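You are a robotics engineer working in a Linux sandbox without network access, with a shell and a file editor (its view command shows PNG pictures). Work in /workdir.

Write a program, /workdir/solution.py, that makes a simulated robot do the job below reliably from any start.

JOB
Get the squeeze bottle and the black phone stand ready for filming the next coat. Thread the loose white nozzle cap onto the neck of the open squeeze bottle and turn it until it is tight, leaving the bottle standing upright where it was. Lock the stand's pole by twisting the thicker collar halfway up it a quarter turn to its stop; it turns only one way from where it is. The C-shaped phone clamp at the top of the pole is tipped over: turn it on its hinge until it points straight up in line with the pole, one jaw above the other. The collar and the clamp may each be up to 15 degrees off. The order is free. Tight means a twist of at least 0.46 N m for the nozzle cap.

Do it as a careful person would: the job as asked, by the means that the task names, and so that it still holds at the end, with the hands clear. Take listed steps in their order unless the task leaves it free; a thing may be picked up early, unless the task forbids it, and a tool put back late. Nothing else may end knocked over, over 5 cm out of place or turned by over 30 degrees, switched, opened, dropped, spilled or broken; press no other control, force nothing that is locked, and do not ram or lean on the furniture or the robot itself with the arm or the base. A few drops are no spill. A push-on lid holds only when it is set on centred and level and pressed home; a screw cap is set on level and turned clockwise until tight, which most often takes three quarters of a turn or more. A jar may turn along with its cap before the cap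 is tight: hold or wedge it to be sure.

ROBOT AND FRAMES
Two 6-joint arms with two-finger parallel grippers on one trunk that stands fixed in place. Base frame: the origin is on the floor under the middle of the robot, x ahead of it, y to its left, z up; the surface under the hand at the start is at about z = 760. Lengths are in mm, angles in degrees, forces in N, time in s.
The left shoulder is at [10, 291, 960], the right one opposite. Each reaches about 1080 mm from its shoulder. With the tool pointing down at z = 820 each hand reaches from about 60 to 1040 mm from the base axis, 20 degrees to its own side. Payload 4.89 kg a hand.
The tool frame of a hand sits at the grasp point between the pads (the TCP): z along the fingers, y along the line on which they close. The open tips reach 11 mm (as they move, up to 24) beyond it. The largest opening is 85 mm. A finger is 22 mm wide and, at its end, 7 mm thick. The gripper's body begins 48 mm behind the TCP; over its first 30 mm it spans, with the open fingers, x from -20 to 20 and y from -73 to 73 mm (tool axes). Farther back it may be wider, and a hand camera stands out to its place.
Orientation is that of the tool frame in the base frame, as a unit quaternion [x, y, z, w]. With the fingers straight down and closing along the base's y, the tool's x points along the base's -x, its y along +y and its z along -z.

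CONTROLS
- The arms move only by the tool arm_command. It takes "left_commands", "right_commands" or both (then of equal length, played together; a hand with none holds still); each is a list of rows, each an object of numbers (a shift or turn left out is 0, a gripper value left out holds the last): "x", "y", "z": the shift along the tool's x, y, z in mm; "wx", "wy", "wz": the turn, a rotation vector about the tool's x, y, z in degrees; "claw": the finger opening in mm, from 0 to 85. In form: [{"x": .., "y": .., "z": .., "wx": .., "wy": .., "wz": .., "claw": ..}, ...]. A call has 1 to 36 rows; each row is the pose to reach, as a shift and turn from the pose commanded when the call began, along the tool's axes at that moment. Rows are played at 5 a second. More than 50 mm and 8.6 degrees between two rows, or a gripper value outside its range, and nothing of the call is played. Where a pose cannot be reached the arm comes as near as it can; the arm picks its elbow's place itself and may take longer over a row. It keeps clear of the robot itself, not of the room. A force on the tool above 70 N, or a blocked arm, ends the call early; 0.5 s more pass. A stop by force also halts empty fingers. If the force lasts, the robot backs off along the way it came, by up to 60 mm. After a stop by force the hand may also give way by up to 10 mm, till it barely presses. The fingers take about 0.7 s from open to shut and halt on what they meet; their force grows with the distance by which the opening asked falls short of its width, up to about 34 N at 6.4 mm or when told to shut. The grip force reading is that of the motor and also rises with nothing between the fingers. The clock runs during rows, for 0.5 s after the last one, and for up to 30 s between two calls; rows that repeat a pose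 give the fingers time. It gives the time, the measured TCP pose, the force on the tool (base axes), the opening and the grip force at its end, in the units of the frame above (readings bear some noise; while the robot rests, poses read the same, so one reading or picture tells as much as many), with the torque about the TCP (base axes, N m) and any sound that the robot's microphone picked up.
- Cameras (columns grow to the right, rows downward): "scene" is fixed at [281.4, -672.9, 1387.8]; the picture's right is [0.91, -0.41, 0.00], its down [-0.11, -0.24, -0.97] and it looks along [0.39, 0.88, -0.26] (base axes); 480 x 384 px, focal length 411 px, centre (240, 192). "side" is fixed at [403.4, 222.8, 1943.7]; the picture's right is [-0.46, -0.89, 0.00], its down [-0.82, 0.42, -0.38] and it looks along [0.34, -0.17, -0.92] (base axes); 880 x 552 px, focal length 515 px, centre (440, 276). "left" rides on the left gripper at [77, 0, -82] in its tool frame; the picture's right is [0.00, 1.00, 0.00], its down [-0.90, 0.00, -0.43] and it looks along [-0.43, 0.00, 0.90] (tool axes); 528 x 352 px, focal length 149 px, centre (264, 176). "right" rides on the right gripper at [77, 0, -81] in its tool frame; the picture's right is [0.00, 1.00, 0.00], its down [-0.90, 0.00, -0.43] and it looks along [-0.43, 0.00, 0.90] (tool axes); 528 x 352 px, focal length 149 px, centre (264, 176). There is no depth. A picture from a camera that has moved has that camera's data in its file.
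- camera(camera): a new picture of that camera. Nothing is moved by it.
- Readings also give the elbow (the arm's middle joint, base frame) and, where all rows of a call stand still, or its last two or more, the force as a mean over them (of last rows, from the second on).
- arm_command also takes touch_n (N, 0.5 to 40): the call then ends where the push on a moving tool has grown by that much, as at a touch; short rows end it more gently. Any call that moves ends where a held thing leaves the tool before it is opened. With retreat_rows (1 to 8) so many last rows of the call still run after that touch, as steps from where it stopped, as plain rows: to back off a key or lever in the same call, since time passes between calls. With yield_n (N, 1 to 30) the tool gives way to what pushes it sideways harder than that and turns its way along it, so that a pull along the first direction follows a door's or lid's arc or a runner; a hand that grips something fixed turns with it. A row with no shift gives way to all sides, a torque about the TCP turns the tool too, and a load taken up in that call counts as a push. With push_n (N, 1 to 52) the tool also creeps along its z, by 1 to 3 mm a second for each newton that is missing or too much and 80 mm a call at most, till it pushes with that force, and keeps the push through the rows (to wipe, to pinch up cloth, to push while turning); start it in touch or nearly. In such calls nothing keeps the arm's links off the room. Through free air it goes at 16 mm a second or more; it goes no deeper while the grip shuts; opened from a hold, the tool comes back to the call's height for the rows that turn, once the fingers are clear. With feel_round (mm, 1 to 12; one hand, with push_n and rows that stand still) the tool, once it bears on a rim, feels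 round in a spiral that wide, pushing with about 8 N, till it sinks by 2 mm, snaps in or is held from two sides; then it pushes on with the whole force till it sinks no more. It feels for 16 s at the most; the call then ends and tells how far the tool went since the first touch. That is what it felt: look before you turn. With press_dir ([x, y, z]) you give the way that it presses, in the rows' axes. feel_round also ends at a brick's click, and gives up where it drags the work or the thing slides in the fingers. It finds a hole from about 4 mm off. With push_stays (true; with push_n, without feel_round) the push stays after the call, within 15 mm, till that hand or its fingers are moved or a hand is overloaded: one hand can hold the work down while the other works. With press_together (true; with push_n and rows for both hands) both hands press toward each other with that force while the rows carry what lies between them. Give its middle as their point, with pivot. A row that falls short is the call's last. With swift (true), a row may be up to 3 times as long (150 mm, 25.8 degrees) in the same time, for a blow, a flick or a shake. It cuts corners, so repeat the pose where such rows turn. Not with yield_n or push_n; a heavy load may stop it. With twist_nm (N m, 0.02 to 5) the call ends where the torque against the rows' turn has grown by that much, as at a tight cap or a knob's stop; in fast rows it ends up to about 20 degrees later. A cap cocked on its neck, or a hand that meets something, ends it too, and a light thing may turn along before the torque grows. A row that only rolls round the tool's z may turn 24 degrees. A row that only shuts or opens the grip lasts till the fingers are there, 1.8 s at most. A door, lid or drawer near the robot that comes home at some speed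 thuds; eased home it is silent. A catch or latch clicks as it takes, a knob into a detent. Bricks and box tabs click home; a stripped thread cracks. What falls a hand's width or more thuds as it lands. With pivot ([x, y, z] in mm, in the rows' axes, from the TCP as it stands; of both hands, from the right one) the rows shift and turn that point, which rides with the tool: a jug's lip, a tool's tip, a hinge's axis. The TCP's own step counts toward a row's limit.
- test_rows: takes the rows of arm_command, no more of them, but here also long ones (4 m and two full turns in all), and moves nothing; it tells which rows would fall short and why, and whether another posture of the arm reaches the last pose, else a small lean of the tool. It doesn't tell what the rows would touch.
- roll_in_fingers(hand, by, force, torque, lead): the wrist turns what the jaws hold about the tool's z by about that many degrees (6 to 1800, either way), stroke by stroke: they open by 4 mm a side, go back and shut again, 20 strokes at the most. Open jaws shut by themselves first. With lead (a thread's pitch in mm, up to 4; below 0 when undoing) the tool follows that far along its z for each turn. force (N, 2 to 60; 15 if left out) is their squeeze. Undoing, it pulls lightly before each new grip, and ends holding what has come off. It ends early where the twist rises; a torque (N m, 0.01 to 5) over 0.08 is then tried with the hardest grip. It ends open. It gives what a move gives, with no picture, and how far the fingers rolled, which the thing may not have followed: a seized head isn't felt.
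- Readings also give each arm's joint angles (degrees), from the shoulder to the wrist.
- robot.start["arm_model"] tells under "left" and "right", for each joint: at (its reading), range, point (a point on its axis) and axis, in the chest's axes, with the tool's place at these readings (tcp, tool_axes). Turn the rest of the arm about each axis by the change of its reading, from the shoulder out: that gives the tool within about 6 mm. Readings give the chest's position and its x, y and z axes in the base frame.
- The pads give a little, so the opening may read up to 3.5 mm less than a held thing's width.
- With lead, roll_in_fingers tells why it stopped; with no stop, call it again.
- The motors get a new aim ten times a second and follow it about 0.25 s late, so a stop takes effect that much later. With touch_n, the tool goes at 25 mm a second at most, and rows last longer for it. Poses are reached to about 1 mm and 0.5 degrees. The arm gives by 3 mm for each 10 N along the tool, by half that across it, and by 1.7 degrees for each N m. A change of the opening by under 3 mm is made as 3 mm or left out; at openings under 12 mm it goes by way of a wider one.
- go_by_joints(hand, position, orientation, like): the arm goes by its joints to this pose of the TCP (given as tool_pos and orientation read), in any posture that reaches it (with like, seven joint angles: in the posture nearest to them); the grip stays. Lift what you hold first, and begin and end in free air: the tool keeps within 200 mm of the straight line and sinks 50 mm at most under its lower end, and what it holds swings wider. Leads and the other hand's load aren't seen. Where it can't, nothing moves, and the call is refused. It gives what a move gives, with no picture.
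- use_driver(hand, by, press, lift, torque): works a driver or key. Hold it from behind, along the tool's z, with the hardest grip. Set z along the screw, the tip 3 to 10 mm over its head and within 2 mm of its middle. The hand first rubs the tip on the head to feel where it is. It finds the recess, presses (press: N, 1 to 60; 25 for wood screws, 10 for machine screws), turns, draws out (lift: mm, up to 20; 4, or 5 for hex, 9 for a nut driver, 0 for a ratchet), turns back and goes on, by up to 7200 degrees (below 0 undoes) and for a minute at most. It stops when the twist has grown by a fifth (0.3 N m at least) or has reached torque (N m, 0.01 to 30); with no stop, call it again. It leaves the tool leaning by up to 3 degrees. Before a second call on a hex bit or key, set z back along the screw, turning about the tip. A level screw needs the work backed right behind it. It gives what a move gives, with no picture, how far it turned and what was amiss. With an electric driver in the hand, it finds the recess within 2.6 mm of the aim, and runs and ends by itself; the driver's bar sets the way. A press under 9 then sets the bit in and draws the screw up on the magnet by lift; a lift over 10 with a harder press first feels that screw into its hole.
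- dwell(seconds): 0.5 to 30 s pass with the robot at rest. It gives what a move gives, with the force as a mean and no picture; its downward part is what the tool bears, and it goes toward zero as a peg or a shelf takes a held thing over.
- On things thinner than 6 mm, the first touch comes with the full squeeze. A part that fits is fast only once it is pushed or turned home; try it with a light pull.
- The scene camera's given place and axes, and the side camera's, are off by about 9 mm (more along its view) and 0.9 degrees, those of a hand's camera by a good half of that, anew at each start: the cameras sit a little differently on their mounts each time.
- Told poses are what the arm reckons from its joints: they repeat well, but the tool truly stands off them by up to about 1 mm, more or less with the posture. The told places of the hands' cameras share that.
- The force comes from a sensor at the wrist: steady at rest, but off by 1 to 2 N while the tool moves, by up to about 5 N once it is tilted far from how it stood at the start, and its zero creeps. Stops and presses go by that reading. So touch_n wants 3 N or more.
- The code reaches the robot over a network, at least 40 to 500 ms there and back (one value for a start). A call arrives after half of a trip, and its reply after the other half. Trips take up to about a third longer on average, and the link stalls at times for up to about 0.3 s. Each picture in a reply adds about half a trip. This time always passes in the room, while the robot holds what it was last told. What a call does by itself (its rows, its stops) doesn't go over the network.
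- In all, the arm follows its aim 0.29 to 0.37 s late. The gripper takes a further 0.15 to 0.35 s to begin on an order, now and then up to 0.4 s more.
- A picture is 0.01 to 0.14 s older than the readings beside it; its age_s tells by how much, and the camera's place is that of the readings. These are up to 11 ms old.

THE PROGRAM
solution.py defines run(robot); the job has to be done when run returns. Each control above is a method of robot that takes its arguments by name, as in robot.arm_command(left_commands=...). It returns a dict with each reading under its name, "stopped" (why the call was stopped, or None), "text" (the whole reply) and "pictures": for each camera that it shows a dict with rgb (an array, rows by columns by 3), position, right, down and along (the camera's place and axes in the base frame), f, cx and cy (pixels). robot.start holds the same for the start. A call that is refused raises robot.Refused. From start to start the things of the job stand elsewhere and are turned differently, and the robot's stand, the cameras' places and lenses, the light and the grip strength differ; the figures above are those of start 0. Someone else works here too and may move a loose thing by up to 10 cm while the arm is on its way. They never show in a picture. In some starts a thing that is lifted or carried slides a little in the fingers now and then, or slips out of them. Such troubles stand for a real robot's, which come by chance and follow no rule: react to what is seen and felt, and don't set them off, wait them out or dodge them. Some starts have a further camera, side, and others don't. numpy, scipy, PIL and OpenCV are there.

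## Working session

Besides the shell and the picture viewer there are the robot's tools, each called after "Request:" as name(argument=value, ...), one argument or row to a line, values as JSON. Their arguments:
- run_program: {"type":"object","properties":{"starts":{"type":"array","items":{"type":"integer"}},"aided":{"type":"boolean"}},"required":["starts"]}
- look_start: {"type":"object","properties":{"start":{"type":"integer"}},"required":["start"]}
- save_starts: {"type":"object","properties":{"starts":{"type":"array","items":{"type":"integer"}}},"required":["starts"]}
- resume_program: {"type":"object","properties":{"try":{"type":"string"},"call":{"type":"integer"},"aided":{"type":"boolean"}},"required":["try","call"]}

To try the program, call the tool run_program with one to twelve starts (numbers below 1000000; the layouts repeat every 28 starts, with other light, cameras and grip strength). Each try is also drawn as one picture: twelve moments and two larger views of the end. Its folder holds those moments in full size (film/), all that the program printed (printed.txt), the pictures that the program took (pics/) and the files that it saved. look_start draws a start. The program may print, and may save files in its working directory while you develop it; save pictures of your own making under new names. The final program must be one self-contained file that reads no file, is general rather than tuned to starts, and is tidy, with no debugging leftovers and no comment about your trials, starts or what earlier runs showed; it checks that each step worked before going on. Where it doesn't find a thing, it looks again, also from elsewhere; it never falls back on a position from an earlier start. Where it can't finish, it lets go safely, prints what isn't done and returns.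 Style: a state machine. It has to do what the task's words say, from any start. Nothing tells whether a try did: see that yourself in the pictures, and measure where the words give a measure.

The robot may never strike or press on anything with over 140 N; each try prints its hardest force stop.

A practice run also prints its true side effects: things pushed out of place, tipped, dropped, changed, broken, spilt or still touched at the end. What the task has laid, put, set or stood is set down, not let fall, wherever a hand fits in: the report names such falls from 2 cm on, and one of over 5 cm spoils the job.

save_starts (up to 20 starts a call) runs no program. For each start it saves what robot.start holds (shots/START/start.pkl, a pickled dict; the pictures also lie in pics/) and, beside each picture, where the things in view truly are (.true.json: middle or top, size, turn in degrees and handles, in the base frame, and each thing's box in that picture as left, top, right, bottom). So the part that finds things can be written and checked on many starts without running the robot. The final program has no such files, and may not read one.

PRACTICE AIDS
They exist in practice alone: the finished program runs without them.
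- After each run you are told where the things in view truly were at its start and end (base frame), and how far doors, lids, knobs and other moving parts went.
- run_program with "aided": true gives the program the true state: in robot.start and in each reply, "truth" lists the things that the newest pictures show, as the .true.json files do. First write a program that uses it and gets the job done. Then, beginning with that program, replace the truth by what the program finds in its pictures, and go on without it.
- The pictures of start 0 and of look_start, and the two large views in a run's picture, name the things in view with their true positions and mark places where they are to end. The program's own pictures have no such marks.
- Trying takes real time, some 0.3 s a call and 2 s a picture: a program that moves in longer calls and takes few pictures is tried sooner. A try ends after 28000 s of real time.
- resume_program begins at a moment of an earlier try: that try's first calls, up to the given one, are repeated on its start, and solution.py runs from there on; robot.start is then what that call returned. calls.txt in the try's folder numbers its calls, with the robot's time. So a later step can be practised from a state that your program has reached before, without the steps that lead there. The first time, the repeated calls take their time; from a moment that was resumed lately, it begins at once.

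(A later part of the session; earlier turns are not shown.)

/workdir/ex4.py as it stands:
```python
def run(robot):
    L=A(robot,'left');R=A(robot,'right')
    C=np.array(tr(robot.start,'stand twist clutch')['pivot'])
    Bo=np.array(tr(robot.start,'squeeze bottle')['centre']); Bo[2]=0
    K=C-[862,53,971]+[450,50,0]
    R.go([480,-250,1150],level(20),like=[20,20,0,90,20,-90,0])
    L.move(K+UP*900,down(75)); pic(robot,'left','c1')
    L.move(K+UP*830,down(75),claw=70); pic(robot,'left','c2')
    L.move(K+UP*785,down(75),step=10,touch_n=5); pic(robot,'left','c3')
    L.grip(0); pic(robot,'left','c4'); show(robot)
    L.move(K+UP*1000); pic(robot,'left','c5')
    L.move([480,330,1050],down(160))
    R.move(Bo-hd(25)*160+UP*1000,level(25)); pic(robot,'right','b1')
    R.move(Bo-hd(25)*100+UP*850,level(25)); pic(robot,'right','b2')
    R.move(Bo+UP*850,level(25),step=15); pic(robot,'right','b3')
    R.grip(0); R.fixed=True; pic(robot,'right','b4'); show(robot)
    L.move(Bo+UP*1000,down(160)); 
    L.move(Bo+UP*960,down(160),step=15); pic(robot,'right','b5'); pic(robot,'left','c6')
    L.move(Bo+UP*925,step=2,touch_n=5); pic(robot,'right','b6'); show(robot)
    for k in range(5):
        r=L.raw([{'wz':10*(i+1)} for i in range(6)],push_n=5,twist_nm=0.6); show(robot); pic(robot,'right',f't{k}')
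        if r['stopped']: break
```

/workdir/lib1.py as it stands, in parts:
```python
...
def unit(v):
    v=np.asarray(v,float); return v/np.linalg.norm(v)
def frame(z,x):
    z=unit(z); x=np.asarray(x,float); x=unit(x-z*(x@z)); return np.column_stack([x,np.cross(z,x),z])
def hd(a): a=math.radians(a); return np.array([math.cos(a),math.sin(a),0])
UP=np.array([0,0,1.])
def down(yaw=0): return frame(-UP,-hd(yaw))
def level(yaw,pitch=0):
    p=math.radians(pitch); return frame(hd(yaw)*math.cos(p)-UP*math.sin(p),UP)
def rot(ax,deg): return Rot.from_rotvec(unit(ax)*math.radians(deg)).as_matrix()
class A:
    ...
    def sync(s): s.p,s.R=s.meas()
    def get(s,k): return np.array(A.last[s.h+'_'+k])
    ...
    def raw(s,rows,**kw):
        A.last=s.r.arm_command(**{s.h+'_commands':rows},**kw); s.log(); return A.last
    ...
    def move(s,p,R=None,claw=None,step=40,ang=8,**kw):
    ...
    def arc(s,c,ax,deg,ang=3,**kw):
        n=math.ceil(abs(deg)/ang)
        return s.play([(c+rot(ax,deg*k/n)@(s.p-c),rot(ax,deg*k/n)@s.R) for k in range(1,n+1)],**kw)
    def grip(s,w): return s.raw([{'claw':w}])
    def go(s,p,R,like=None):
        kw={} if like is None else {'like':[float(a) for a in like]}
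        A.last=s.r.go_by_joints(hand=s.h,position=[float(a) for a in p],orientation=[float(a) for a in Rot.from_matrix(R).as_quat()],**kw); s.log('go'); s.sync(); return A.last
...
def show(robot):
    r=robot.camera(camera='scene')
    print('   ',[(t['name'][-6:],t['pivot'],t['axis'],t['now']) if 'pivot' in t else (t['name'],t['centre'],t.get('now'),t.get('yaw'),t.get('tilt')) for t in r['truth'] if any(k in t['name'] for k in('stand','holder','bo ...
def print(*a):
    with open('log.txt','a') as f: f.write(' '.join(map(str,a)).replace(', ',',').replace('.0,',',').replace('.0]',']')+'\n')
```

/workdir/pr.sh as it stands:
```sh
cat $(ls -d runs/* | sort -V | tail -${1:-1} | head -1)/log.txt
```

```bash
cd /workdir; sh pr.sh | sed "s/('clutch[^)]*),*//; s/('holder[^)]*),*//; s/squeeze bottle/B/; s/('ip cap'.*\],/(/"
```

```text
 l 55.7 [605.8,199.4,936.6] F [-0.1,-0.5,-0.4] T [0.07,-0.05,-0.01] w 85.2 0.0 q [9,18,0,101,118,90,-131] | o [0.8,0.7,1.7] [-0.05,0.29,-0.08] 
 l 58.9 [605.5,199.7,935.6] F [0.3,0.1,0.1] T [-0.04,0.03,0] w 85.2 0.0 q [9,18,0,101,118,90,49] | o [0.6,0.8,1.6] [-0.01,0.23,-0.05] 
 l 61.3 [605.6,199.4,935.9] F [0,-0.4,2.3] T [0.01,0,0] w 43.1 33.3 q [9,18,0,101,119,90,49] | o [0.4,1.2,1.4] [-0.04,0.27,-0.04] 
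 l 63.5 [605.7,199.4,935.6] F [0,-0.7,4.5] T [0.08,0.08,0.04] w 43.1 33.7 q [9,18,0,101,119,90,19] | o [0.4,1.3,1.6] [-0.05,0.29,-0.1] 
    [('B',[606,199,842],None,-114,0),('nozzle cap',[606,199,935],None,25,0),(72.4)]
 l 65.4 [605.6,199.3,935.5] F [1,0.5,0.4] T [0.08,0.06,-0.49] w 43.1 33.3 q [9,18,0,101,119,90,5] | o [1.1,1,1.6] [-0.01,0.14,0.42] ['stopped in row 5 (left hand): the torque grew by the amount asked; the commanded pose is now the measured one']
    [('B',[606,199,843],None,-113,0),('nozzle cap',[606,199,935],None,11,0),(72.4)]
 l 67.8 [605.8,199.2,935.5] F [0.6,-1,-0.2] T [0.06,0.02,0.32] w 43.1 33.6 q [9,18,0,101,119,90,3] | o [0.7,1.1,1.1] [0,0.14,-0.44] 
    [('B',[606,199,842],None,-115,0),('nozzle cap',[606,199,935],None,10,0),(72.4)]
 l 70.1 [605.7,199.2,935.5] F [0,-0.7,0.1] T [0.04,0,0.54] w 43.1 33.5 q [9,18,0,101,119,90,1] | o [0.5,1.5,1] [0.02,0.17,-0.66] 
    [('B',[606,199,842],None,-115,0),('nozzle cap',[606,199,935],None,7,0),(72.4)]
 l 72.5 [605.7,199.2,935.5] F [0.4,-0.2,-0.3] T [-0.03,0.05,0.63] w 43.1 33.6 q [9,18,0,101,119,90,-2] | o [0.5,1.5,1] [0.01,0.17,-0.77] 
    [('B',[606,199,842],None,-115,0),('nozzle cap',[606,199,935],None,4,0),(72.4)]
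 l 74.8 [605.7,199.2,935.4] F [0.4,-0.5,-0.1] T [0.05,0.07,0.68] w 43.1 34.2 q [9,18,0,101,119,90,-5] | o [0.6,1.7,1.4] [-0.02,0.19,-0.8] 
    [('B',[606,199,843],None,-115,0),('nozzle cap',[606,199,935],None,2,0),(72.4)]
 l 77.2 [605.8,199.4,935.4] F [0.7,-0.2,-0.1] T [0.22,-0.05,0.79] w 43.1 33.7 q [9,18,0,101,119,90,-8] | o [0.8,2.1,2.2] [-0.1,0.31,-0.89] 
    [('B',[606,199,843],None,-116,0),('nozzle cap',[606,200,935],None,-1,0),(72.5)]
 l 79.5 [606.3,199.4,935.3] F [0.8,-1.4,0.6] T [0.25,-0.07,0.82] w 43.1 33.6 q [9,18,0,101,119,90,-11] | o [0.9,2.4,2] [-0.19,0.27,-0.89] 
    [('B',[606,199,843],None,-116,0),('nozzle cap',[606,200,935],None,-2,0),(72.5)]
 l 81.9 [606.5,199,935.2] F [1.3,-2.2,0.5] T [-0.02,0.07,0.77] w 43.1 32.6 q [9,18,0,101,119,90,-14] | o [0.6,1.9,1.9] [-0.14,0.19,-0.87] 
    [('B',[606,199,843],None,-115,0),('nozzle cap',[606,199,935],None,-2,0),(72.5)]
 l 84.3 [606.2,198.9,935.2] F [0.7,-1,-0.2] T [0.02,-0.05,0.63] w 42.8 32.1 q [9,18,0,101,119,90,-17] | o [0.9,1.1,1.9] [-0.09,0.23,-0.74] 
    [('B',[606,199,843],None,-115,0),('nozzle cap',[606,199,935],None,-2,0),(72.5)]
 l 86.7 [606.2,199,935.3] F [0.8,-0.8,0.3] T [-0.01,0.08,0.48] w 42.5 30.6 q [9,18,0,101,119,90,-20] | o [1,0.8,1.8] [-0.07,0.22,-0.58] 
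    [('B',[606,199,843],None,-115,0),('nozzle cap',[606,199,935],None,-2,0),(72.5)]
 l 89.1 [606.2,198.9,935.3] F [0.2,-1,0.1] T [0.06,-0.02,0.78] w 41.9 29.7 q [9,18,0,101,119,90,-23] | o [0.8,2.2,2] [-0.11,0.25,-0.94] 
    [('B',[606,199,843],None,-116,0),('nozzle cap',[606,199,935],None,-3,0),(72.5)]
 l 91.4 [606.5,199.2,935.4] F [0.1,-0.7,0.2] T [0.18,-0.05,0.82] w 41.9 29.6 q [9,18,0,101,119,90,-26] | o [1,2.6,1.8] [-0.15,0.29,-0.96] 
    [('B',[606,199,843],None,-116,0),('nozzle cap',[606,200,935],None,-5,0),(72.6)]
 l 93.8 [606.4,199,935.2] F [-0.3,-1.5,-0.3] T [0.01,0.01,0.95] w 41.9 30.7 q [9,18,0,101,119,90,-29] | o [0.9,2.5,1.7] [-0.14,0.28,-1.07] 
    [('B',[606,199,843],None,-116,0),('nozzle cap',[606,200,935],None,-8,0),(72.6)]
 l 96.2 [606,198.7,935.1] F [-0.2,-2.2,0.1] T [-0.07,-0.07,1.07] w 41.9 30.1 q [9,18,0,101,119,90,-32] | o [1.1,3.5,2] [-0.14,0.29,-1.26] 
    [('B',[606,199,843],None,-117,0),('nozzle cap',[606,199,935],None,-9,0),(72.6)]
 l 98.5 [605.8,198.8,935.2] F [-0.4,-2.9,-0.3] T [-0.04,0.04,1.16] w 41.9 30.7 q [9,18,0,101,119,90,-34] | o [1.9,4.3,1.9] [-0.13,0.22,-1.27] 
    [('B',[605,199,843],None,-119,0),('nozzle cap',[606,199,935],None,-11,0),(72.6)]
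 l 101.1 [606,199.1,935.2] F [0.5,-0.1,-0.3] T [-0.02,0.03,0] w 85.2 0.0 q [9,18,0,101,118,90,-36] | o [-0.2,1.9,2.5] [-0.01,0.26,-0.07] 
 l 102.3 [605.7,199.3,995.4] F [0.3,0.1,-0.5] T [-0.02,0.01,-0.03] w 85.2 0.1 q [9,14,0,96,110,90,-36] | o [-0.3,1.5,2.2] [-0.03,0.24,-0.12] 
 r 103.7 [605.9,199.1,850.8] F [0.5,1,1.5] T [-0.04,0.26,-0.12] w 85.2 0.2 q [45,50,0,86,46,-111,0] | o [0.2,0,-0.3] [0,0,-0.03] 
 r 105.1 [515.3,157.6,850.4] F [1.1,0.9,1.7] T [-0.04,0.28,-0.08] w 85.2 0.1 q [49,43,0,102,55,-115,0] | o [0.4,0.2,-0.5] [-0.03,0.03,-0.01] 
    [('B',[605,199,842],None,-117,0),(None,-9,0)]
```

```bash
cd /workdir; sed -n 20,28p runs/006_start0/calls.txt; cat > ex6.py <<'E'
def run(robot):
    L=A(robot,'left');R=A(robot,'right')
    Bo=np.array([606.,199.2,0])
    for d in (1,2,3,-2,4.5):
      for a in (160,70):
        print('offset',d,a)
        P=Bo+hd(a)*d
        L.move(P+UP*956,down(160),step=15)
        L.move(P+UP*930,down(160),step=2,touch_n=4)
        if d in(3,4.5):
            L.raw([{},{},{}],push_n=6,feel_round=6); L.sync(); show(robot)
        L.move(L.p+UP*15,step=5)
    show(robot)
E
cat lib1.py ex6.py > solution.py
```

```text
20 31.2 s arm_command
21 31.4 s camera
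22 31.7 s camera
23 33.8 s arm_command
24 35.2 s arm_command
25 35.4 s camera
26 35.8 s camera
27 39.4 s arm_command
28 39.6 s camera
```

Request:
resume_program(
  try="006_start0",
  call=24,
  aided=true,
)

```text
start 0: the program ran to its end; ended at 112 s after 39 calls; force stops 0; side effects: squeeze bottle is still touched; squeeze bottle/cap is still touched; picture: runs/008_start0/film.png
truly, at the start (base frame, mm): squeeze bottle middle [606.0, 199.0, 842.0], turned -114.0 degrees; stand twist clutch middle [862.0, 53.0, 971.0], turned to 90.0 degrees (shut 0.0, open 90.0); phone holder middle [880.0, 64.0, 1189.0], turned to 80.0 degrees (shut 0.0, open 80.0)
truly, at the end (base frame, mm): squeeze bottle middle [605.0, 199.0, 843.0], turned -113.0 degrees; stand twist clutch middle [862.0, 53.0, 971.0], turned to 90.0 degrees (shut 0.0, open 90.0); phone holder middle [880.0, 64.0, 1189.0], turned to 80.0 degrees (shut 0.0, open 80.0); nozzle cap middle [605.0, 200.0, 954.0], turned -5.0 degrees; bottle tip cap middle [579.0, 208.0, 963.0], turned to 72.7 degrees (shut 0.0, open 100.0); crumpled paper scrap middle [701.0, 249.0, 888.0], turned -118.0 degrees; crumpled paper scrap middle [685.0, 290.0, 891.0], turned -54.0 degrees; crumpled paper scrap middle [710.0, 273.0, 849.0], turned 134.0 degrees; crumpled paper scrap middle [702.0, 288.0, 857.0], turned -169.0 degrees; steel drying cup middle [713.0, 279.0, 848.0], turned -90.0 degrees; crumpled paper scrap middle [726.0, 251.0, 889.0], turned -29.0 degrees; clear cup lid middle [713.0, 283.0, 933.0], turned -90.0 degrees; crumpled paper scrap middle [714.0, 281.0, 869.0], turned 163.0 degrees; paper wad middle [713.0, 279.0, 804.0], turned -90.0 degrees; crumpled paper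 scrap middle [701.0, 305.0, 892.0], turned 116.0 degrees; crumpled paper scrap middle [742.0, 267.0, 888.0], turned -20.0 degrees
truly, parts that move: stand twist clutch turns from 0 (shut) to 90 (open) degrees: 90 at the start, 90 to 90 on the way, 90 at the end; phone holder turns from 0 (shut) to 80 (open) degrees: 80 at the start, 80 to 80 on the way, 80 at the end; left turner arm turns from 0 (shut) to 360 (open) degrees: 0 at the start, 0 to 0 on the way, 0 at the end; right turner arm turns from 0 (shut) to 360 (open) degrees: -0 at the start, -0 to -0 on the way, -0 at the end; work lamp head turns from 0 (shut) to 45 (open) degrees: 0 at the start, 0 to 0 on the way, 0 at the end; bottle tip cap turns from 0 (shut) to 100 (open) degrees: 72 at the start, 72 to 72.7 on the way, 72.7 at the end
```

```bash
cd /workdir; sh pr.sh | sed "s/('clutch[^)]*),*//; s/('holder[^)]*),*//; s/squeeze bottle/B/; s/('ip cap'.*\],/(/; s/the force on the tool changed.*/touch/; s/ w 43.* | / /"
```

```text
offset 1 160
 l 36.2 [605.1,199.6,956.1] F [0.2,0,0.1] T [-0.01,0.01,-0.01] o [-0.4,1.1,1.5] [-0.01,0.23,-0.12] 
 l 38.4 [605,199.4,948.2] F [0.3,0,-0.4] T [-0.03,0.04,-0.02] o [-0.5,0.5,1.7] [-0.07,0.26,-0.14] ["stopped in row 7 (left hand): touch
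 l 39.9 [605.1,199.6,963.3] F [0.8,-0.2,-0.4] T [-0.01,0.1,-0.02] o [-0.1,0.9,2] [-0.06,0.28,-0.1] 
offset 1 70
 l 40.9 [606.5,200.2,955.3] F [-0.2,-0.6,0] T [0.07,-0.07,0.02] o [-0.1,0.8,1.7] [-0.04,0.27,-0.12] 
 l 42.8 [606.5,200.2,947.8] F [0.3,-0.2,1] T [0.02,0.04,0.01] o [0,0.8,1.7] [-0.04,0.28,-0.12] ["stopped in row 6 (left hand): touch
 l 44.3 [606.1,200.4,962.8] F [0.5,-0.2,-0.6] T [0,0.07,-0.03] o [0.1,0.7,1.7] [-0.06,0.29,-0.07] 
offset 2 160
 l 45.3 [603.7,200.3,955.9] F [0.6,-0.3,0.2] T [0.01,0.06,0] o [-0.3,1.1,1.7] [-0.06,0.28,-0.13] 
 l 47.3 [604.7,199.8,947.9] F [0.2,-0.4,1] T [0.05,0.02,0] o [-0.1,0.4,1.8] [-0.06,0.32,-0.12] ["stopped in row 7 (left hand): touch
 l 48.8 [604.3,199.7,963] F [0.6,0.2,-0.4] T [-0.07,0.05,-0.02] o [-0.2,0.9,1.7] [-0.05,0.28,-0.14] 
offset 2 70
 l 49.8 [606.5,201.5,956] F [0.5,-0.5,0.1] T [0.05,0.01,0.01] o [-0.3,0.5,2.3] [-0.08,0.31,-0.07] 
 l 51.8 [606.4,201.3,948] F [0,0.3,0.8] T [-0.07,-0.01,0] o [-0.1,0.4,1.7] [-0.06,0.29,-0.12] ["stopped in row 7 (left hand): touch
 l 53.2 [606.6,201.2,963] F [0.5,-0.2,-0.5] T [0.01,0.05,-0.04] o [0,0.6,1.7] [-0.04,0.27,-0.14] 
offset 3 160
 l 54.3 [603.5,199.9,956.2] F [0.2,0.2,0] T [-0.04,0.01,-0.02] o [-0.3,0.4,2] [-0.04,0.26,-0.12] 
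 l 56.3 [602.7,200.3,948.1] F [0.5,0,0.3] T [0.01,0,-0.01] o [-0.3,0.2,2] [-0.06,0.32,-0.07] ["stopped in row 6 (left hand): touch
 l 64.1 [605.9,199.2,939.3] F [-0.1,0.1,0.6] T [-0.01,-0.01,-0.01] o [0.7,0,1.5] [-0.11,0.31,-0.04] ['the left tool went since the first touch: [2.9,-1,-8.5]','stopped in row 3 (left hand): it sank and bears again,or is held from two sides; the commanded pose is now the measured one']
    [('B',[606,199,843],None,-113,0),('nozzle cap',[606,199,939],None,-5,0),(72.4)]
 l 66.0 [605.9,199,954.3] F [0.6,-0.1,-0.6] T [0,0.06,-0.05] o [0.1,0.8,1.6] [-0.11,0.34,-0.08] 
offset 3 70
 l 67.0 [607.1,202,956.3] F [0.4,-0.4,-0.8] T [0.04,0.01,-0.02] o [0.1,0.9,1.7] [-0.12,0.35,-0.09] 
 l 69.2 [606.8,202.1,947.9] F [0.8,0.1,0.3] T [-0.02,0.07,0] o [0.2,0.8,1.6] [-0.09,0.34,-0.09] ["stopped in row 7 (left hand): touch
 l 75.7 [605.6,199.7,939.4] F [0.9,-0.7,0.1] T [0.04,0.04,-0.02] o [0.4,1.3,1.9] [-0.06,0.28,-0.09] ['the left tool went since the first touch: [-1.3,-2.6,-8.5]','stopped in row 3 (left hand): it sank and bears again,or is held from two sides; the commanded pose is now the measured one']
    [('B',[606,200,843],None,-113,0),('nozzle cap',[606,200,939],None,-5,0),(72.4)]
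 l 77.5 [605.8,199.7,954.7] F [0.1,-0.1,0.1] T [0,-0.02,-0.02] o [-0.1,0.1,2.4] [-0.09,0.36,-0.08] 
offset -2 160
 l 78.5 [607.5,198.8,955.7] F [0.4,-0.3,-0.2] T [0.01,0.02,0] o [-0.1,0.3,2.1] [-0.08,0.33,-0.09] 
 l 80.5 [608.1,198.3,948] F [0.9,0.3,0.5] T [-0.07,0.09,0.01] o [0.9,0.4,2] [-0.07,0.33,-0.09] ["stopped in row 7 (left hand): touch
 l 82.0 [607.9,198.4,962.7] F [0.7,0.3,0] T [-0.06,0.07,-0.02] o [1.1,0.4,1.9] [-0.09,0.35,-0.06] 
offset -2 70
 l 83.0 [606.1,197,956.1] F [0.7,0,0.3] T [-0.02,0.06,0] o [0.5,0.2,2.3] [-0.11,0.37,-0.04] 
 l 85.0 [604.9,197.3,947.9] F [0.5,-0.6,1.1] T [0.06,0.04,0] o [1,0.3,1.9] [-0.05,0.3,-0.07] ["stopped in row 7 (left hand): touch
 l 86.5 [605,197.4,962.8] F [0.4,-0.1,-0.8] T [0,0.04,-0.01] o [0.7,0.5,1.6] [-0.07,0.33,-0.09] 
offset 4.5 160
 l 87.5 [602,200.8,956.1] F [0.7,-0.3,-0.1] T [0.04,0.07,-0.01] o [0.7,0.4,2] [-0.07,0.33,-0.08] 
 l 89.5 [601.9,200.8,947.9] F [0.1,0.2,0.6] T [-0.06,-0.01,0] o [0.9,0.3,2] [-0.05,0.31,-0.09] ["stopped in row 7 (left hand): touch
 l 95.7 [604.9,199.3,939.5] F [0.8,0.2,0.5] T [-0.01,0.06,-0.02] o [0.1,1.4,2.3] [-0.09,0.31,-0.12] ['the left tool went since the first touch: [2.7,-1.4,-8.5]','stopped in row 3 (left hand): it sank and bears again,or is held from two sides; the commanded pose is now the measured one']
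    [('B',[605,200,843],None,-113,0),('nozzle cap',[605,199,939],None,-5,0),(72.6)]
 l 97.4 [605.1,199.3,954.8] F [0.4,-0.1,-1.1] T [-0.02,0.03,-0.04] o [0,0.7,1.7] [-0.15,0.36,-0.13] 
offset 4.5 70
 l 98.5 [607.6,202.7,955.6] F [0.7,-0.2,-0.5] T [0.01,0.05,-0.02] o [-0.4,1,1.8] [-0.14,0.35,-0.14] 
 l 100.4 [607.4,202.8,948] F [0.9,0.4,0.4] T [-0.06,0.06,0.02] o [0,0.6,1.6] [-0.15,0.34,-0.14] ["stopped in row 6 (left hand): touch
 l 109.7 [604.9,199.5,939.5] F [0.1,-0.2,0.5] T [0,0.02,0] o [0.1,1.6,2] [-0.09,0.29,-0.17] ['the left tool went since the first touch: [-2.6,-3.4,-8.5]','stopped in row 3 (left hand): it sank and bears again,or is held from two sides; the commanded pose is now the measured one']
    [('B',[605,200,843],None,-113,0),('nozzle cap',[605,199,939],None,-5,0),(72.7)]
 l 111.6 [605,199.4,954.8] F [0.2,0.4,-0.9] T [-0.08,0,-0.02] o [-0.2,1.3,1.1] [-0.03,0.19,-0.17] 
    [('B',[605,199,843],None,-113,0),('nozzle cap',[605,200,954],None,-5,0),(72.7)]
```

```bash
cd /workdir; cat > ex7.py <<'E'
def run(robot):
    L=A(robot,'left');R=A(robot,'right')
    T={t['name']:t for t in robot.start['truth']}
    C=np.array(T['stand twist clutch']['pivot'])
    T['nozzle cap']={'centre':list(C-[862,53,971]+[450,50,784]),'yaw':-90,'tilt':0}
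    def P(c,n):
        r=robot.camera(camera=c); p=r['pictures'][c]
        T.update({t['name']:t for t in r['truth']})
        pickle.dump(dict(p,state={k:v for k,v in A.last.items() if k not in('pictures','truth')},truth=dict(T)),open(n+'.pkl','wb'))
        print('PIC',n,[(T[k]['centre'],T[k].get('yaw'),T[k].get('tilt')) for k in('nozzle cap','squeeze bottle')],T['stand twist clutch']['pivot'],T['stand twist clutch']['now'],T['phone holder']['now'])
    def xy(n): return np.array(T[n]['centre'])*[1,1,0]
    R.go([430,-200,1100],level(40,10),like=[0,-10,0,120,20,-55,0]); P('right','r_survey')
    L.move([450,170,1080],down(0)); P('left','l_survey')
    L.move(xy('nozzle cap')+UP*900+hd(40)*40,down(40)); P('left','l_cap1')
    ya=T['nozzle cap']['yaw']+166
    L.move(xy('nozzle cap')+UP*835,down(ya)); P('left','l_cap2')
    L.move(xy('nozzle cap')+UP*835,down(ya),claw=65)
    L.move(xy('nozzle cap')+UP*785,step=10,touch_n=5)
    L.grip(0); P('left','l_held1')
    L.move(L.p+UP*230); 
    L.move([430,380,1060],down(150)); P('left','l_held2')
    Bo=xy('squeeze bottle')
    R.move(Bo-hd(30)*170+UP*1000,level(30)); P('right','r_bot1'); Bo=xy('squeeze bottle')
    R.move(Bo-hd(30)*100+UP*850,level(30)); P('right','r_bot2'); Bo=xy('squeeze bottle')
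    R.move(Bo-hd(30)*70+UP*850,level(30))
    R.move(Bo+UP*850,level(30),step=15); P('right','r_bot3')
    R.grip(0); R.fixed=True; P('right','r_bot4'); Bo=xy('squeeze bottle')
    L.move(Bo+UP*1000,down(150)); 
    L.move(Bo+UP*960,step=15); P('right','r_set'); P('left','l_held3')
    L.move(Bo+UP*930,step=2,touch_n=4)
    L.raw([{},{},{}],push_n=6,feel_round=6)
    for k in range(5):
        r=L.raw([{'wz':10*(i+1)} for i in range(18)],push_n=5,twist_nm=0.2)
        if r['stopped']: break
        L.grip(56)
        L.raw([{'z':-25},{'z':-55}]+[{'z':-55,'wz':-20*(i+1)} for i in range(9)]+[{'z':-55,'wz':-180},{'z':-35,'wz':-180},{'z':-15,'wz':-180},{'z':-1,'wz':-180}])
        L.grip(0)
    for k in range(12):
        L.raw([{'wz':2},{'wz':4},{'wz':4},{'wz':4}])
        if L.get('wrist_torque')[2]>.7: break
    L.grip(56); L.sync(); L.move(L.p+UP*80); P('right','r_done'); P('left','l_done')
    R.grip(85); R.fixed=False; R.sync(); R.move(R.p-R.R[:,2]*100,step=25)
    L.move([450,380,1200],down(0),claw=85)
    R.move(R.p+UP*230)
    C=np.array(T['stand twist clutch']['pivot']); 
    R.move(C-hd(55)*200+UP*150,level(55)); P('right','r_stand1')
    L.go(C-hd(-45)*220+UP*170,level(-45),like=[0,20,0,90,20,-50,0]); P('left','l_stand1')
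    C=np.array(T['stand twist clutch']['pivot']); H=np.array(T['phone holder']['pivot'])
    y=unit(T['phone holder']['axis']); u=rot(y,79.3)@UP
    al=math.radians(50)
    z=u*math.cos(al)-y*math.sin(al); G=H+u*28+y*11
    Rg=frame(z,u)
    R.move(C-hd(55)*100+UP*175,level(55)); P('right','r_stand2')
    R.move(C-hd(55)*100+UP*10,level(55)); P('right','r_stand3')
    R.move(C+UP*5,step=15)
    R.grip(0); R.fixed=True
    L.move(G-z*90,Rg); P('left','l_stand2')
    L.move(G-z*3,Rg,claw=60,step=15)
    L.grip(0); L.fixed=True
    L.arc(H,y,-86,twist_nm=0.6)
    for k in range(4):
        r=R.arc(C,UP,-35,ang=2,twist_nm=0.5)
        R.grip(60)
        if r['stopped']: break
        R.move(C+UP*5,level(55))
        R.grip(0)
    L.grip(60); L.fixed=R.fixed=False
    L.move(L.p-L.R[:,2]*90,step=20,claw=85); R.move(R.p-R.R[:,2]*90,step=20); P('left','l_up1')
    L.move(C-hd(-45)*220+UP*170,level(-45)); P('left','l_up2')
    R.move(C-hd(55)*150+UP*175,level(55),claw=85); P('right','r_up')
E
cat lib1.py ex7.py > solution.py
```

```text
(no output)
```

Request:
run_program(
  starts=[1,3,7,12,14,18],
  aided=true,
)

```text
start 1: the program ran to its end; ended at 154 s after 80 calls; force stops 0; side effects: none; picture: runs/009_start1/film.png
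truly, at the start (base frame, mm): squeeze bottle middle [581.0, 129.0, 842.0], turned -158.0 degrees; stand twist clutch middle [862.0, 53.0, 971.0], turned to 90.0 degrees (shut 0.0, open 90.0); phone holder middle [880.0, 64.0, 1189.0], turned to 80.0 degrees (shut 0.0, open 80.0)
truly, at the end (base frame, mm): squeeze bottle middle [583.0, 127.0, 842.0], turned -157.0 degrees; stand twist clutch middle [861.0, 52.0, 971.0], turned to 1.0 degrees (shut 0.0, open 90.0); phone holder middle [859.0, 64.0, 1208.0], turned to 0.9 degrees (shut 0.0, open 80.0); phone holder jaw middle [859.0, 69.0, 1243.0], slid to -0.0 (shut 0.0, open 28.0); stand pole middle [860.0, 52.0, 1013.0], slid to 0.9 (shut 0.0, open 130.0); clear cup lid middle [713.0, 283.0, 933.0], turned -90.0 degrees; crumpled paper scrap middle [726.0, 251.0, 889.0], turned -29.0 degrees; crumpled paper scrap middle [701.0, 249.0, 888.0], turned -118.0 degrees; crumpled paper scrap middle [682.0, 269.0, 891.0], turned -8.0 degrees; bottle tip cap middle [557.0, 136.0, 944.0], turned to 72.5 degrees (shut 0.0, open 100.0); nozzle cap middle [583.0, 127.0, 935.0], turned -5.0 degrees; crumpled paper scrap middle [742.0, 267.0, 888.0], turned -20.0 degrees; crumpled paper scrap middle [685.0, 290.0, 891.0], turned -54.0 degrees; crumpled paper scrap middle [701.0, 305.0, 892.0], turned 116.0 degrees; crumpled paper scrap middle [725.0, 308.0, 888.0], turned -142.0 degrees; crumpled paper scrap middle [736.0, 256.0, 874.0], turned 176.0 degrees
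truly, parts that move: stand twist clutch turns from 0 (shut) to 90 (open) degrees: 90 at the start, 0.9 to 90 on the way, 1 at the end; phone holder turns from 0 (shut) to 80 (open) degrees: 80 at the start, 0.7 to 80 on the way, 0.9 at the end; left turner arm turns from 0 (shut) to 360 (open) degrees: 0 at the start, 0 to 0 on the way, 0 at the end; right turner arm turns from 0 (shut) to 360 (open) degrees: -0 at the start, -0 to -0 on the way, -0 at the end; bottle tip cap turns from 0 (shut) to 100 (open) degrees: 72 at the start, 72 to 72.5 on the way, 72.5 at the end; stand pole slides from 0 (shut) to 130 (open) mm: 0.1 at the start, -0 to 1.1 on the way, 0.9 at the end; phone holder jaw slides from 0 (shut) to 28 (open) mm: -0 at the start, -0 to -0 on the way, -0 at the end; work lamp head turns from 0 (shut) to 45 (open) degrees: 0 at the start, 0 to 0 on the way, 0 at the end

start 3: the program ran to its end; ended at 151 s after 80 calls; force stops 0; side effects: none; picture: runs/009_start3/film.png
truly, at the start (base frame, mm): squeeze bottle middle [685.0, 137.0, 842.0], turned -69.0 degrees; stand twist clutch middle [912.0, 53.0, 971.0], turned to 90.0 degrees (shut 0.0, open 90.0); phone holder middle [930.0, 64.0, 1189.0], turned to 80.0 degrees (shut 0.0, open 80.0)
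truly, at the end (base frame, mm): squeeze bottle middle [685.0, 138.0, 842.0], turned -72.0 degrees; stand twist clutch middle [911.0, 52.0, 971.0], turned to 1.3 degrees (shut 0.0, open 90.0); phone holder middle [909.0, 63.0, 1208.0], turned to 0.8 degrees (shut 0.0, open 80.0); phone holder jaw middle [910.0, 68.0, 1243.0], slid to -0.0 (shut 0.0, open 28.0); stand pole middle [911.0, 52.0, 1013.0], slid to 0.6 (shut 0.0, open 130.0); clear cup lid middle [763.0, 283.0, 933.0], turned -90.0 degrees; bottle tip cap middle [660.0, 149.0, 944.0], turned to 72.4 degrees (shut 0.0, open 100.0); nozzle cap middle [685.0, 138.0, 935.0], turned -10.0 degrees; crumpled paper scrap middle [732.0, 269.0, 891.0], turned -8.0 degrees; crumpled paper scrap middle [792.0, 267.0, 888.0], turned -20.0 degrees; crumpled paper scrap middle [735.0, 290.0, 891.0], turned -54.0 degrees; crumpled paper scrap middle [751.0, 305.0, 892.0], turned 116.0 degrees; crumpled paper scrap middle [775.0, 308.0, 888.0], turned -142.0 degrees; crumpled paper scrap middle [795.0, 282.0, 878.0], turned -160.0 degrees; crumpled paper scrap middle [764.0, 281.0, 869.0], turned 163.0 degrees; crumpled paper scrap middle [786.0, 302.0, 875.0], turned 160.0 degrees
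truly, parts that move: stand twist clutch turns from 0 (shut) to 90 (open) degrees: 90 at the start, 1.2 to 90 on the way, 1.3 at the end; phone holder turns from 0 (shut) to 80 (open) degrees: 80 at the start, 0.6 to 80 on the way, 0.8 at the end; left turner arm turns from 0 (shut) to 360 (open) degrees: 0 at the start, 0 to 0 on the way, 0 at the end; right turner arm turns from 0 (shut) to 360 (open) degrees: -0 at the start, -0 to -0 on the way, -0 at the end; bottle tip cap turns from 0 (shut) to 100 (open) degrees: 72 at the start, 72 to 72.4 on the way, 72.4 at the end; stand pole slides from 0 (shut) to 130 (open) mm: 0.1 at the start, -0 to 0.6 on the way, 0.6 at the end; phone holder jaw slides from 0 (shut) to 28 (open) mm: -0 at the start, -0 to -0 on the way, -0 at the end; work lamp head turns from 0 (shut) to 45 (open) degrees: 0 at the start, 0 to 0 on the way, 0 at the end

start 7: the program ran to its end; ended at 145 s after 80 calls; force stops 0; side effects: none; picture: runs/009_start7/film.png
truly, at the start (base frame, mm): squeeze bottle middle [658.0, 72.0, 842.0], turned -95.0 degrees; stand twist clutch middle [862.0, -47.0, 971.0], turned to 90.0 degrees (shut 0.0, open 90.0); phone holder middle [880.0, -36.0, 1189.0], turned to 80.0 degrees (shut 0.0, open 80.0)
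truly, at the end (base frame, mm): squeeze bottle middle [658.0, 72.0, 842.0], turned -98.0 degrees; stand twist clutch middle [860.0, -48.0, 971.0], turned to 0.7 degrees (shut 0.0, open 90.0); phone holder middle [858.0, -36.0, 1207.0], turned to 1.0 degrees (shut 0.0, open 80.0); phone holder jaw middle [859.0, -31.0, 1243.0], slid to -0.0 (shut 0.0, open 28.0); stand pole middle [860.0, -48.0, 1013.0], slid to -0.0 (shut 0.0, open 130.0); bottle tip cap middle [633.0, 83.0, 944.0], turned to 72.4 degrees (shut 0.0, open 100.0); clear cup lid middle [713.0, 183.0, 933.0], turned -90.0 degrees; nozzle cap middle [658.0, 72.0, 935.0], turned -10.0 degrees; crumpled paper scrap middle [726.0, 151.0, 889.0], turned -29.0 degrees; crumpled paper scrap middle [701.0, 149.0, 888.0], turned -118.0 degrees; crumpled paper scrap middle [682.0, 169.0, 891.0], turned -8.0 degrees; crumpled paper scrap middle [742.0, 167.0, 888.0], turned -20.0 degrees; crumpled paper scrap middle [685.0, 190.0, 891.0], turned -54.0 degrees; crumpled paper scrap middle [701.0, 205.0, 892.0], turned 116.0 degrees; crumpled paper scrap middle [689.0, 159.0, 878.0], turned -124.0 degrees; crumpled paper scrap middle [714.0, 147.0, 875.0], turned 99.0 degrees
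truly, parts that move: stand twist clutch turns from 0 (shut) to 90 (open) degrees: 90 at the start, 0.7 to 90 on the way, 0.7 at the end; phone holder turns from 0 (shut) to 80 (open) degrees: 80 at the start, 0.9 to 80 on the way, 1 at the end; left turner arm turns from 0 (shut) to 360 (open) degrees: 0 at the start, 0 to 0 on the way, 0 at the end; bottle tip cap turns from 0 (shut) to 100 (open) degrees: 72 at the start, 72 to 72.4 on the way, 72.4 at the end; right turner arm turns from 0 (shut) to 360 (open) degrees: -0 at the start, -0 to -0 on the way, -0 at the end; stand pole slides from 0 (shut) to 130 (open) mm: 0.1 at the start, -0 to 0.1 on the way, -0 at the end; phone holder jaw slides from 0 (shut) to 28 (open) mm: -0 at the start, -0 to -0 on the way, -0 at the end; work lamp head turns from 0 (shut) to 45 (open) degrees: 0 at the start, 0 to 0 on the way, 0 at the end

start 12: the program ran to its end; ended at 159 s after 82 calls; force stops 0; side effects: none; picture: runs/009_start12/film.png
truly, at the start (base frame, mm): squeeze bottle middle [728.0, 130.0, 842.0], turned 143.0 degrees; stand twist clutch middle [862.0, 53.0, 971.0], turned to 90.0 degrees (shut 0.0, open 90.0); phone holder middle [880.0, 64.0, 1189.0], turned to 80.0 degrees (shut 0.0, open 80.0)
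truly, at the end (base frame, mm): squeeze bottle middle [728.0, 131.0, 842.0], turned 132.0 degrees; stand twist clutch middle [860.0, 53.0, 971.0], turned to 1.2 degrees (shut 0.0, open 90.0); phone holder middle [858.0, 64.0, 1207.0], turned to 1.4 degrees (shut 0.0, open 80.0); phone holder jaw middle [859.0, 70.0, 1243.0], slid to -0.0 (shut 0.0, open 28.0); stand pole middle [859.0, 53.0, 1013.0], slid to 0.4 (shut 0.0, open 130.0); bottle tip cap middle [709.0, 150.0, 944.0], turned to 72.5 degrees (shut 0.0, open 100.0); clear cup lid middle [713.0, 283.0, 933.0], turned -90.0 degrees; nozzle cap middle [728.0, 131.0, 935.0], turned -32.0 degrees; crumpled paper scrap middle [682.0, 269.0, 891.0], turned -8.0 degrees; crumpled paper scrap middle [685.0, 290.0, 891.0], turned -54.0 degrees; crumpled paper scrap middle [701.0, 305.0, 892.0], turned 116.0 degrees; crumpled paper scrap middle [689.0, 259.0, 878.0], turned -124.0 degrees; crumpled paper scrap middle [725.0, 308.0, 888.0], turned -142.0 degrees; crumpled paper scrap middle [714.0, 281.0, 869.0], turned 163.0 degrees; crumpled paper scrap middle [711.0, 311.0, 877.0], turned 101.0 degrees; crumpled paper scrap middle [736.0, 302.0, 875.0], turned 160.0 degrees
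truly, parts that move: stand twist clutch turns from 0 (shut) to 90 (open) degrees: 90 at the start, 1.1 to 90 on the way, 1.2 at the end; phone holder turns from 0 (shut) to 80 (open) degrees: 80 at the start, 0.9 to 80 on the way, 1.4 at the end; left turner arm turns from 0 (shut) to 360 (open) degrees: 0 at the start, 0 to 0 on the way, 0 at the end; right turner arm turns from 0 (shut) to 360 (open) degrees: -0 at the start, -0 to -0 on the way, -0 at the end; bottle tip cap turns from 0 (shut) to 100 (open) degrees: 72 at the start, 72 to 72.5 on the way, 72.5 at the end; stand pole slides from 0 (shut) to 130 (open) mm: 0.1 at the start, -0 to 0.4 on the way, 0.4 at the end; heat gun button slides from 0 (shut) to 2 (open) mm: -0 at the start, -0 to -0 on the way, -0 at the end; phone holder jaw slides from 0 (shut) to 28 (open) mm: -0 at the start, -0 to -0 on the way, -0 at the end

start 14: the program ran to its end; ended at 140 s after 80 calls; force stops 0; side effects: none; picture: runs/009_start14/film.png
truly, at the start (base frame, mm): squeeze bottle middle [585.0, 304.0, 842.0], turned 114.0 degrees; stand twist clutch middle [862.0, 53.0, 971.0], turned to 90.0 degrees (shut 0.0, open 90.0); phone holder middle [880.0, 64.0, 1189.0], turned to 80.0 degrees (shut 0.0, open 80.0)
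truly, at the end (base frame, mm): squeeze bottle middle [585.0, 303.0, 842.0], turned 113.0 degrees; stand twist clutch middle [861.0, 52.0, 971.0], turned to 1.6 degrees (shut 0.0, open 90.0); phone holder middle [859.0, 64.0, 1208.0], turned to 1.2 degrees (shut 0.0, open 80.0); phone holder jaw middle [860.0, 69.0, 1244.0], slid to -0.0 (shut 0.0, open 28.0); stand pole middle [861.0, 52.0, 1014.0], slid to 1.2 (shut 0.0, open 130.0); clear cup lid middle [713.0, 283.0, 933.0], turned -90.0 degrees; crumpled paper scrap middle [726.0, 251.0, 889.0], turned -29.0 degrees; crumpled paper scrap middle [701.0, 249.0, 888.0], turned -118.0 degrees; crumpled paper scrap middle [742.0, 267.0, 888.0], turned -20.0 degrees; nozzle cap middle [585.0, 303.0, 935.0], turned -25.0 degrees; crumpled paper scrap middle [701.0, 305.0, 892.0], turned 116.0 degrees; bottle tip cap middle [564.0, 321.0, 944.0], turned to 72.4 degrees (shut 0.0, open 100.0); crumpled paper scrap middle [725.0, 308.0, 888.0], turned -142.0 degrees; crumpled paper scrap middle [745.0, 282.0, 878.0], turned -160.0 degrees; crumpled paper scrap middle [714.0, 281.0, 869.0], turned 163.0 degrees; crumpled paper scrap middle [736.0, 302.0, 875.0], turned 160.0 degrees
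truly, parts that move: stand twist clutch turns from 0 (shut) to 90 (open) degrees: 90 at the start, 1.1 to 90 on the way, 1.6 at the end; phone holder turns from 0 (shut) to 80 (open) degrees: 80 at the start, 1.1 to 80 on the way, 1.2 at the end; left turner arm turns from 0 (shut) to 360 (open) degrees: 0 at the start, 0 to 0 on the way, 0 at the end; right turner arm turns from 0 (shut) to 360 (open) degrees: -0 at the start, -0 to -0 on the way, -0 at the end; bottle tip cap turns from 0 (shut) to 100 (open) degrees: 72 at the start, 72 to 72.4 on the way, 72.4 at the end; stand pole slides from 0 (shut) to 130 (open) mm: 0.1 at the start, -0 to 1.2 on the way, 1.2 at the end; phone holder jaw slides from 0 (shut) to 28 (open) mm: -0 at the start, -0 to -0 on the way, -0 at the end; work lamp head turns from 0 (shut) to 45 (open) degrees: 0 at the start, 0 to 0 on the way, 0 at the end

start 18: the program ran to its end; ended at 157 s after 80 calls; force stops 0; side effects: none; picture: runs/009_start18/film.png
truly, at the start (base frame, mm): squeeze bottle middle [752.0, 64.0, 842.0], turned -140.0 degrees; stand twist clutch middle [912.0, 3.0, 971.0], turned to 90.0 degrees (shut 0.0, open 90.0); phone holder middle [930.0, 14.0, 1189.0], turned to 80.0 degrees (shut 0.0, open 80.0)
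truly, at the end (base frame, mm): squeeze bottle middle [751.0, 63.0, 842.0], turned -141.0 degrees; stand twist clutch middle [911.0, 1.0, 971.0], turned to 0.6 degrees (shut 0.0, open 90.0); phone holder middle [908.0, 12.0, 1208.0], turned to 0.0 degrees (shut 0.0, open 80.0); phone holder jaw middle [909.0, 18.0, 1244.0], slid to -0.0 (shut 0.0, open 28.0); stand pole middle [910.0, 1.0, 1013.0], slid to 0.9 (shut 0.0, open 130.0); bottle tip cap middle [726.0, 74.0, 944.0], turned to 72.5 degrees (shut 0.0, open 100.0); clear cup lid middle [763.0, 233.0, 933.0], turned -90.0 degrees; nozzle cap middle [751.0, 63.0, 935.0], turned -10.0 degrees; crumpled paper scrap middle [776.0, 201.0, 889.0], turned -29.0 degrees; crumpled paper scrap middle [751.0, 200.0, 888.0], turned -118.0 degrees; crumpled paper scrap middle [732.0, 219.0, 891.0], turned -8.0 degrees; crumpled paper scrap middle [792.0, 218.0, 888.0], turned -20.0 degrees; crumpled paper scrap middle [735.0, 240.0, 891.0], turned -54.0 degrees; crumpled paper scrap middle [751.0, 255.0, 892.0], turned 116.0 degrees; crumpled paper scrap middle [739.0, 209.0, 878.0], turned -124.0 degrees; crumpled paper scrap middle [775.0, 258.0, 888.0], turned -142.0 degrees
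truly, parts that move: stand twist clutch turns from 0 (shut) to 90 (open) degrees: 90 at the start, 0.6 to 90 on the way, 0.6 at the end; phone holder turns from 0 (shut) to 80 (open) degrees: 80 at the start, 0 to 80 on the way, 0 at the end; left turner arm turns from 0 (shut) to 360 (open) degrees: 0 at the start, 0 to 0 on the way, 0 at the end; bottle tip cap turns from 0 (shut) to 100 (open) degrees: 72 at the start, 72 to 72.5 on the way, 72.5 at the end; right turner arm turns from 0 (shut) to 360 (open) degrees: -0 at the start, -0 to -0 on the way, -0 at the end; stand pole slides from 0 (shut) to 130 (open) mm: 0.1 at the start, 0 to 1 on the way, 0.9 at the end; phone holder jaw slides from 0 (shut) to 28 (open) mm: -0 at the start, -0 to -0 on the way, -0 at the end; work lamp head turns from 0 (shut) to 45 (open) degrees: 0 at the start, 0 to 0 on the way, 0 at the end
```

```bash
cd /workdir; ls runs; sh pr.sh 6 | sed "s/the force on the tool changed.*/touch/; s/; the commanded.*//; s/ q .*| o \[[^]]*\]//" | grep -v '^PIC [lr]_\(stand\|up\)' | sed -n '25,200p' | cut -c1-170
```

```text
003_start0
004_start0
005_start0
006_start0
007_start0
008_start0
009_start1
009_start12
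009_start14
009_start18
009_start3
009_start7
 l 34.3 [581.7,128.8,1000.6] F [-0.7,-0.2,-0.8] T [0.03,-0.1,0] w 43.3 30.6 [0.09,0,0.22] 
 l 35.6 [581,129,960.6] F [-0.1,-0.2,0] T [0.03,0,0.02] w 43.3 30.3 [0.08,-0.01,0.17] 
PIC r_set [([581,129,960],-16,0),([581,129,842],-157,0)] [862,53,971] 90.0 80.0
PIC l_held3 [([581,129,960],-16,0),([581,129,842],-157,0)] [862,53,971] 90.0 80.0
 l 39.5 [581,129,939.4] F [-0.8,-0.4,0.5] T [0.04,0.06,0.03] w 43.3 30.7 [0.12,0,0.14] ["stopped in row 14 (left hand): touch
 l 56.8 [581.6,124.5,939.8] F [-2.3,10.1,5.9] T [0.29,0.07,-0.05] w 43.3 31.0 [0.77,0.25,0.22] ['the left tool went since the first touch: [0.5,-4.6,0.6]']
 l 61.2 [581.2,124.8,938.2] F [-1.2,9,2.5] T [0.6,-0.12,0.03] w 43.3 30.8 [0.42,0.19,0.06] 
 l 64.2 [580.6,126.5,938] F [-0.8,-0.5,0.2] T [0.08,-0.11,0.01] w 56.4 0.1 [-0.09,0.13,0.17] 
 l 67.9 [581.4,120.8,938.2] F [0.3,-0.3,0.6] T [0.06,0.03,0.02] w 56.4 0.0 [-0.07,0.17,0.22] 
 l 70.1 [583,123.1,941] F [2.4,7.1,5.9] T [0.19,-0.06,-0.04] w 43.3 30.4 [0.36,0.03,0.19] 
 l 75.3 [580,124.7,939.4] F [-0.7,0.6,0.8] T [0.14,0.04,-0.22] w 43.3 30.5 [0.03,0.09,0.38] ['stopped in row 17 (left hand): the torque grew by the amount asked
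 l 76.9 [580.2,124.6,939.4] F [-0.5,0.6,0.1] T [0,-0.05,0.3] w 43.3 30.8 [0.06,-0.02,-0.21] 
 l 78.4 [580.1,124.9,939.3] F [-0.8,-0.2,-0.7] T [0.13,-0.1,0.43] w 43.3 30.5 [0.07,-0.04,-0.27] 
 l 80.0 [579.8,124.7,939.3] F [0.8,1.8,-0.4] T [0.11,-0.06,0.58] w 43.3 30.6 [0.13,-0.07,-0.42] 
 l 81.6 [580,124.7,939.3] F [0.6,2.1,-0.1] T [0.16,-0.09,0.71] w 43.3 30.7 [0.14,0,-0.52] 
 l 82.9 [580,124.7,939.4] F [0,0.1,0] T [-0.02,0,0] w 56.4 0.1 [0.06,0.06,0.16] 
 l 84.1 [580.5,124.8,1019.6] F [-0.3,-0.3,-0.7] T [0.07,-0.05,0] w 56.4 0.1 [0.03,0.02,0.14] 
PIC r_done [([585,124,936],-5,1),([584,126,843],-157,1)] [862,53,971] 90.0 80.0
PIC l_done [([585,124,936],-5,1),([584,126,843],-157,1)] [862,53,971] 90.0 80.0
 r 85.9 [583.6,125.7,850.1] F [-0.2,-1.9,0.8] T [0.08,0.03,0.15] w 84.8 0.1 [0.07,-0.08,0.01] 
 r 87.7 [496.7,75.7,851.4] F [0.3,-1.8,1.1] T [0.06,0.06,0.16] w 84.8 0.0 [0.01,-0.1,-0.01] 
 l 90.3 [449.4,378.5,1201.1] F [0.1,-0.4,-0.7] T [0.08,0.02,0.01] w 85.3 0.0 [0.08,0.05,0.21] 
 r 92.2 [496,75.4,1081] F [-0.1,-1.8,1.1] T [0.08,0.07,0.14] w 84.8 0.0 [0.15,0.02,-0.01] 
 r 94.6 [747.9,-111.4,1121.6] F [-0.4,-2.1,1.5] T [-0.08,0.05,0.04] w 84.8 0.0 [0.14,0.02,0] 
go l 98.2 [706.7,208.8,1141.1] F [2.4,-1.1,-2.7] T [-0.23,-0.21,-0.06] w 85.3 0.2 [-0.05,0.03,0.09] 
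 r 99.8 [804,-28.3,1145.5] F [-0.6,-2.7,1.1] T [-0.02,0.01,0.09] w 84.8 0.1 [-0.24,-0.23,-0.13] 
 r 101.8 [805.6,-28.5,982.2] F [-0.2,-2.4,1.5] T [-0.08,0.05,0.11] w 84.8 0.1 [-0.24,-0.23,-0.04] 
 r 104.2 [862.2,52.8,975.9] F [-0.8,-2.1,1.3] T [-0.07,0.03,0.01] w 84.8 0.1 [-0.21,-0.19,-0.12] 
 r 106.6 [861.4,52.7,975.9] F [-0.1,-1.4,1.5] T [-0.06,0.01,0.08] w 34.9 29.9 [-0.22,-0.19,-0.07] 
 l 109.6 [829.6,132.6,1180.1] F [3,-1.5,-3.4] T [-0.37,-0.28,-0.14] w 85.3 0.0 [0.35,-0.12,0.08] 
 l 111.8 [884.7,66.8,1190.9] F [3.7,-1.5,-3.3] T [-0.36,-0.28,-0.2] w 60.3 0.0 [-0.54,-0.1,-0.18] 
 l 113.3 [884.7,67,1190.5] F [2.8,-1.8,-3] T [-0.39,-0.25,-0.12] w 38.4 28.9 [-0.07,0.05,-0.01] 
 l 119.8 [858.5,66.8,1211.7] F [4.6,-4.3,-6.6] T [-0.71,-0.32,-0.26] w 38.4 28.8 [-0.02,0.09,0.08] ['stopped in row 29 (left hand): the torque grew by the amount asked
 r 124.2 [861.2,52.4,975.9] F [0.2,-4,1.3] T [0.12,0.15,0.24] w 34.4 30.0 [-1.04,-0.12,-0.29] 
 r 125.6 [861.2,52.7,976] F [-0.5,-2.1,1.4] T [0.08,0.11,0.18] w 60.1 0.0 [-1.06,-0.2,-0.4] 
 r 127.4 [861.2,52.8,975.7] F [0,-2.1,1] T [-0.02,0.02,0.13] w 60.1 0.0 [-1.01,-0.15,-0.28] 
 r 128.8 [861.3,52.7,975.7] F [-0.2,-2.3,1.3] T [-0.02,0.03,0.13] w 34.9 30.6 [-1.06,-0.18,-0.3] 
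 r 133.2 [861.2,52.6,975.7] F [1.1,-4.3,1.4] T [0.11,0.12,0.3] w 34.9 31.0 [-1.1,-0.16,-0.38] 
 r 134.7 [861.1,52.8,975.8] F [0.1,-2.6,1.3] T [0.1,0.1,0.29] w 60.1 0.1 [-1.02,-0.16,-0.41] 
 r 136.5 [861,52.9,975.7] F [-0.1,-2.5,1.1] T [-0.03,0.02,0.13] w 60.1 0.1 [-0.98,-0.15,-0.42] 
 r 138.7 [861.1,53,975.7] F [-0.1,-2.5,1.9] T [-0.36,0.21,0.08] w 34.9 31.2 [-1.04,-0.16,-0.27] 
 r 142.2 [861.3,53,975.7] F [0.1,-2.6,1.7] T [0.08,-0.06,0.09] w 34.4 30.5 [-0.91,-0.2,-0.27] ['stopped in row 14 (right hand): the torque grew by the amount asked
 r 143.7 [861.4,52.9,975.6] F [0.2,-1.9,1.4] T [0.02,0.08,0.17] w 60.1 0.0 [-1.12,-0.24,-0.24] 
 l 145.3 [858.3,66.8,1211.5] F [3,-4.6,-6.4] T [-1.07,-0.2,-0.32] w 60.3 0.1 [0.04,0.07,0.2] 
 l 147.1 [860.4,136.4,1154.6] F [2.4,-5.2,-6.6] T [-1.15,-0.16,-0.25] w 85.3 0.1 [0.01,0.1,0.15] 
 r 148.9 [784.7,6.2,975.5] F [0.5,-2,0.8] T [0.08,0.02,0.19] w 60.1 0.2 [-1.16,-0.16,-0.25] 
 l 151.6 [706.3,208.4,1140.9] F [3.4,-1.1,-2.5] T [-0.21,-0.19,-0.19] w 85.3 0.0 [0.07,0.04,0.19] 
 r 153.8 [776.5,-70.4,1146] F [-0.4,-2.2,1] T [-0.01,-0.01,0.06] w 85.3 0.2 [-0.19,-0.16,-0.05] 
```

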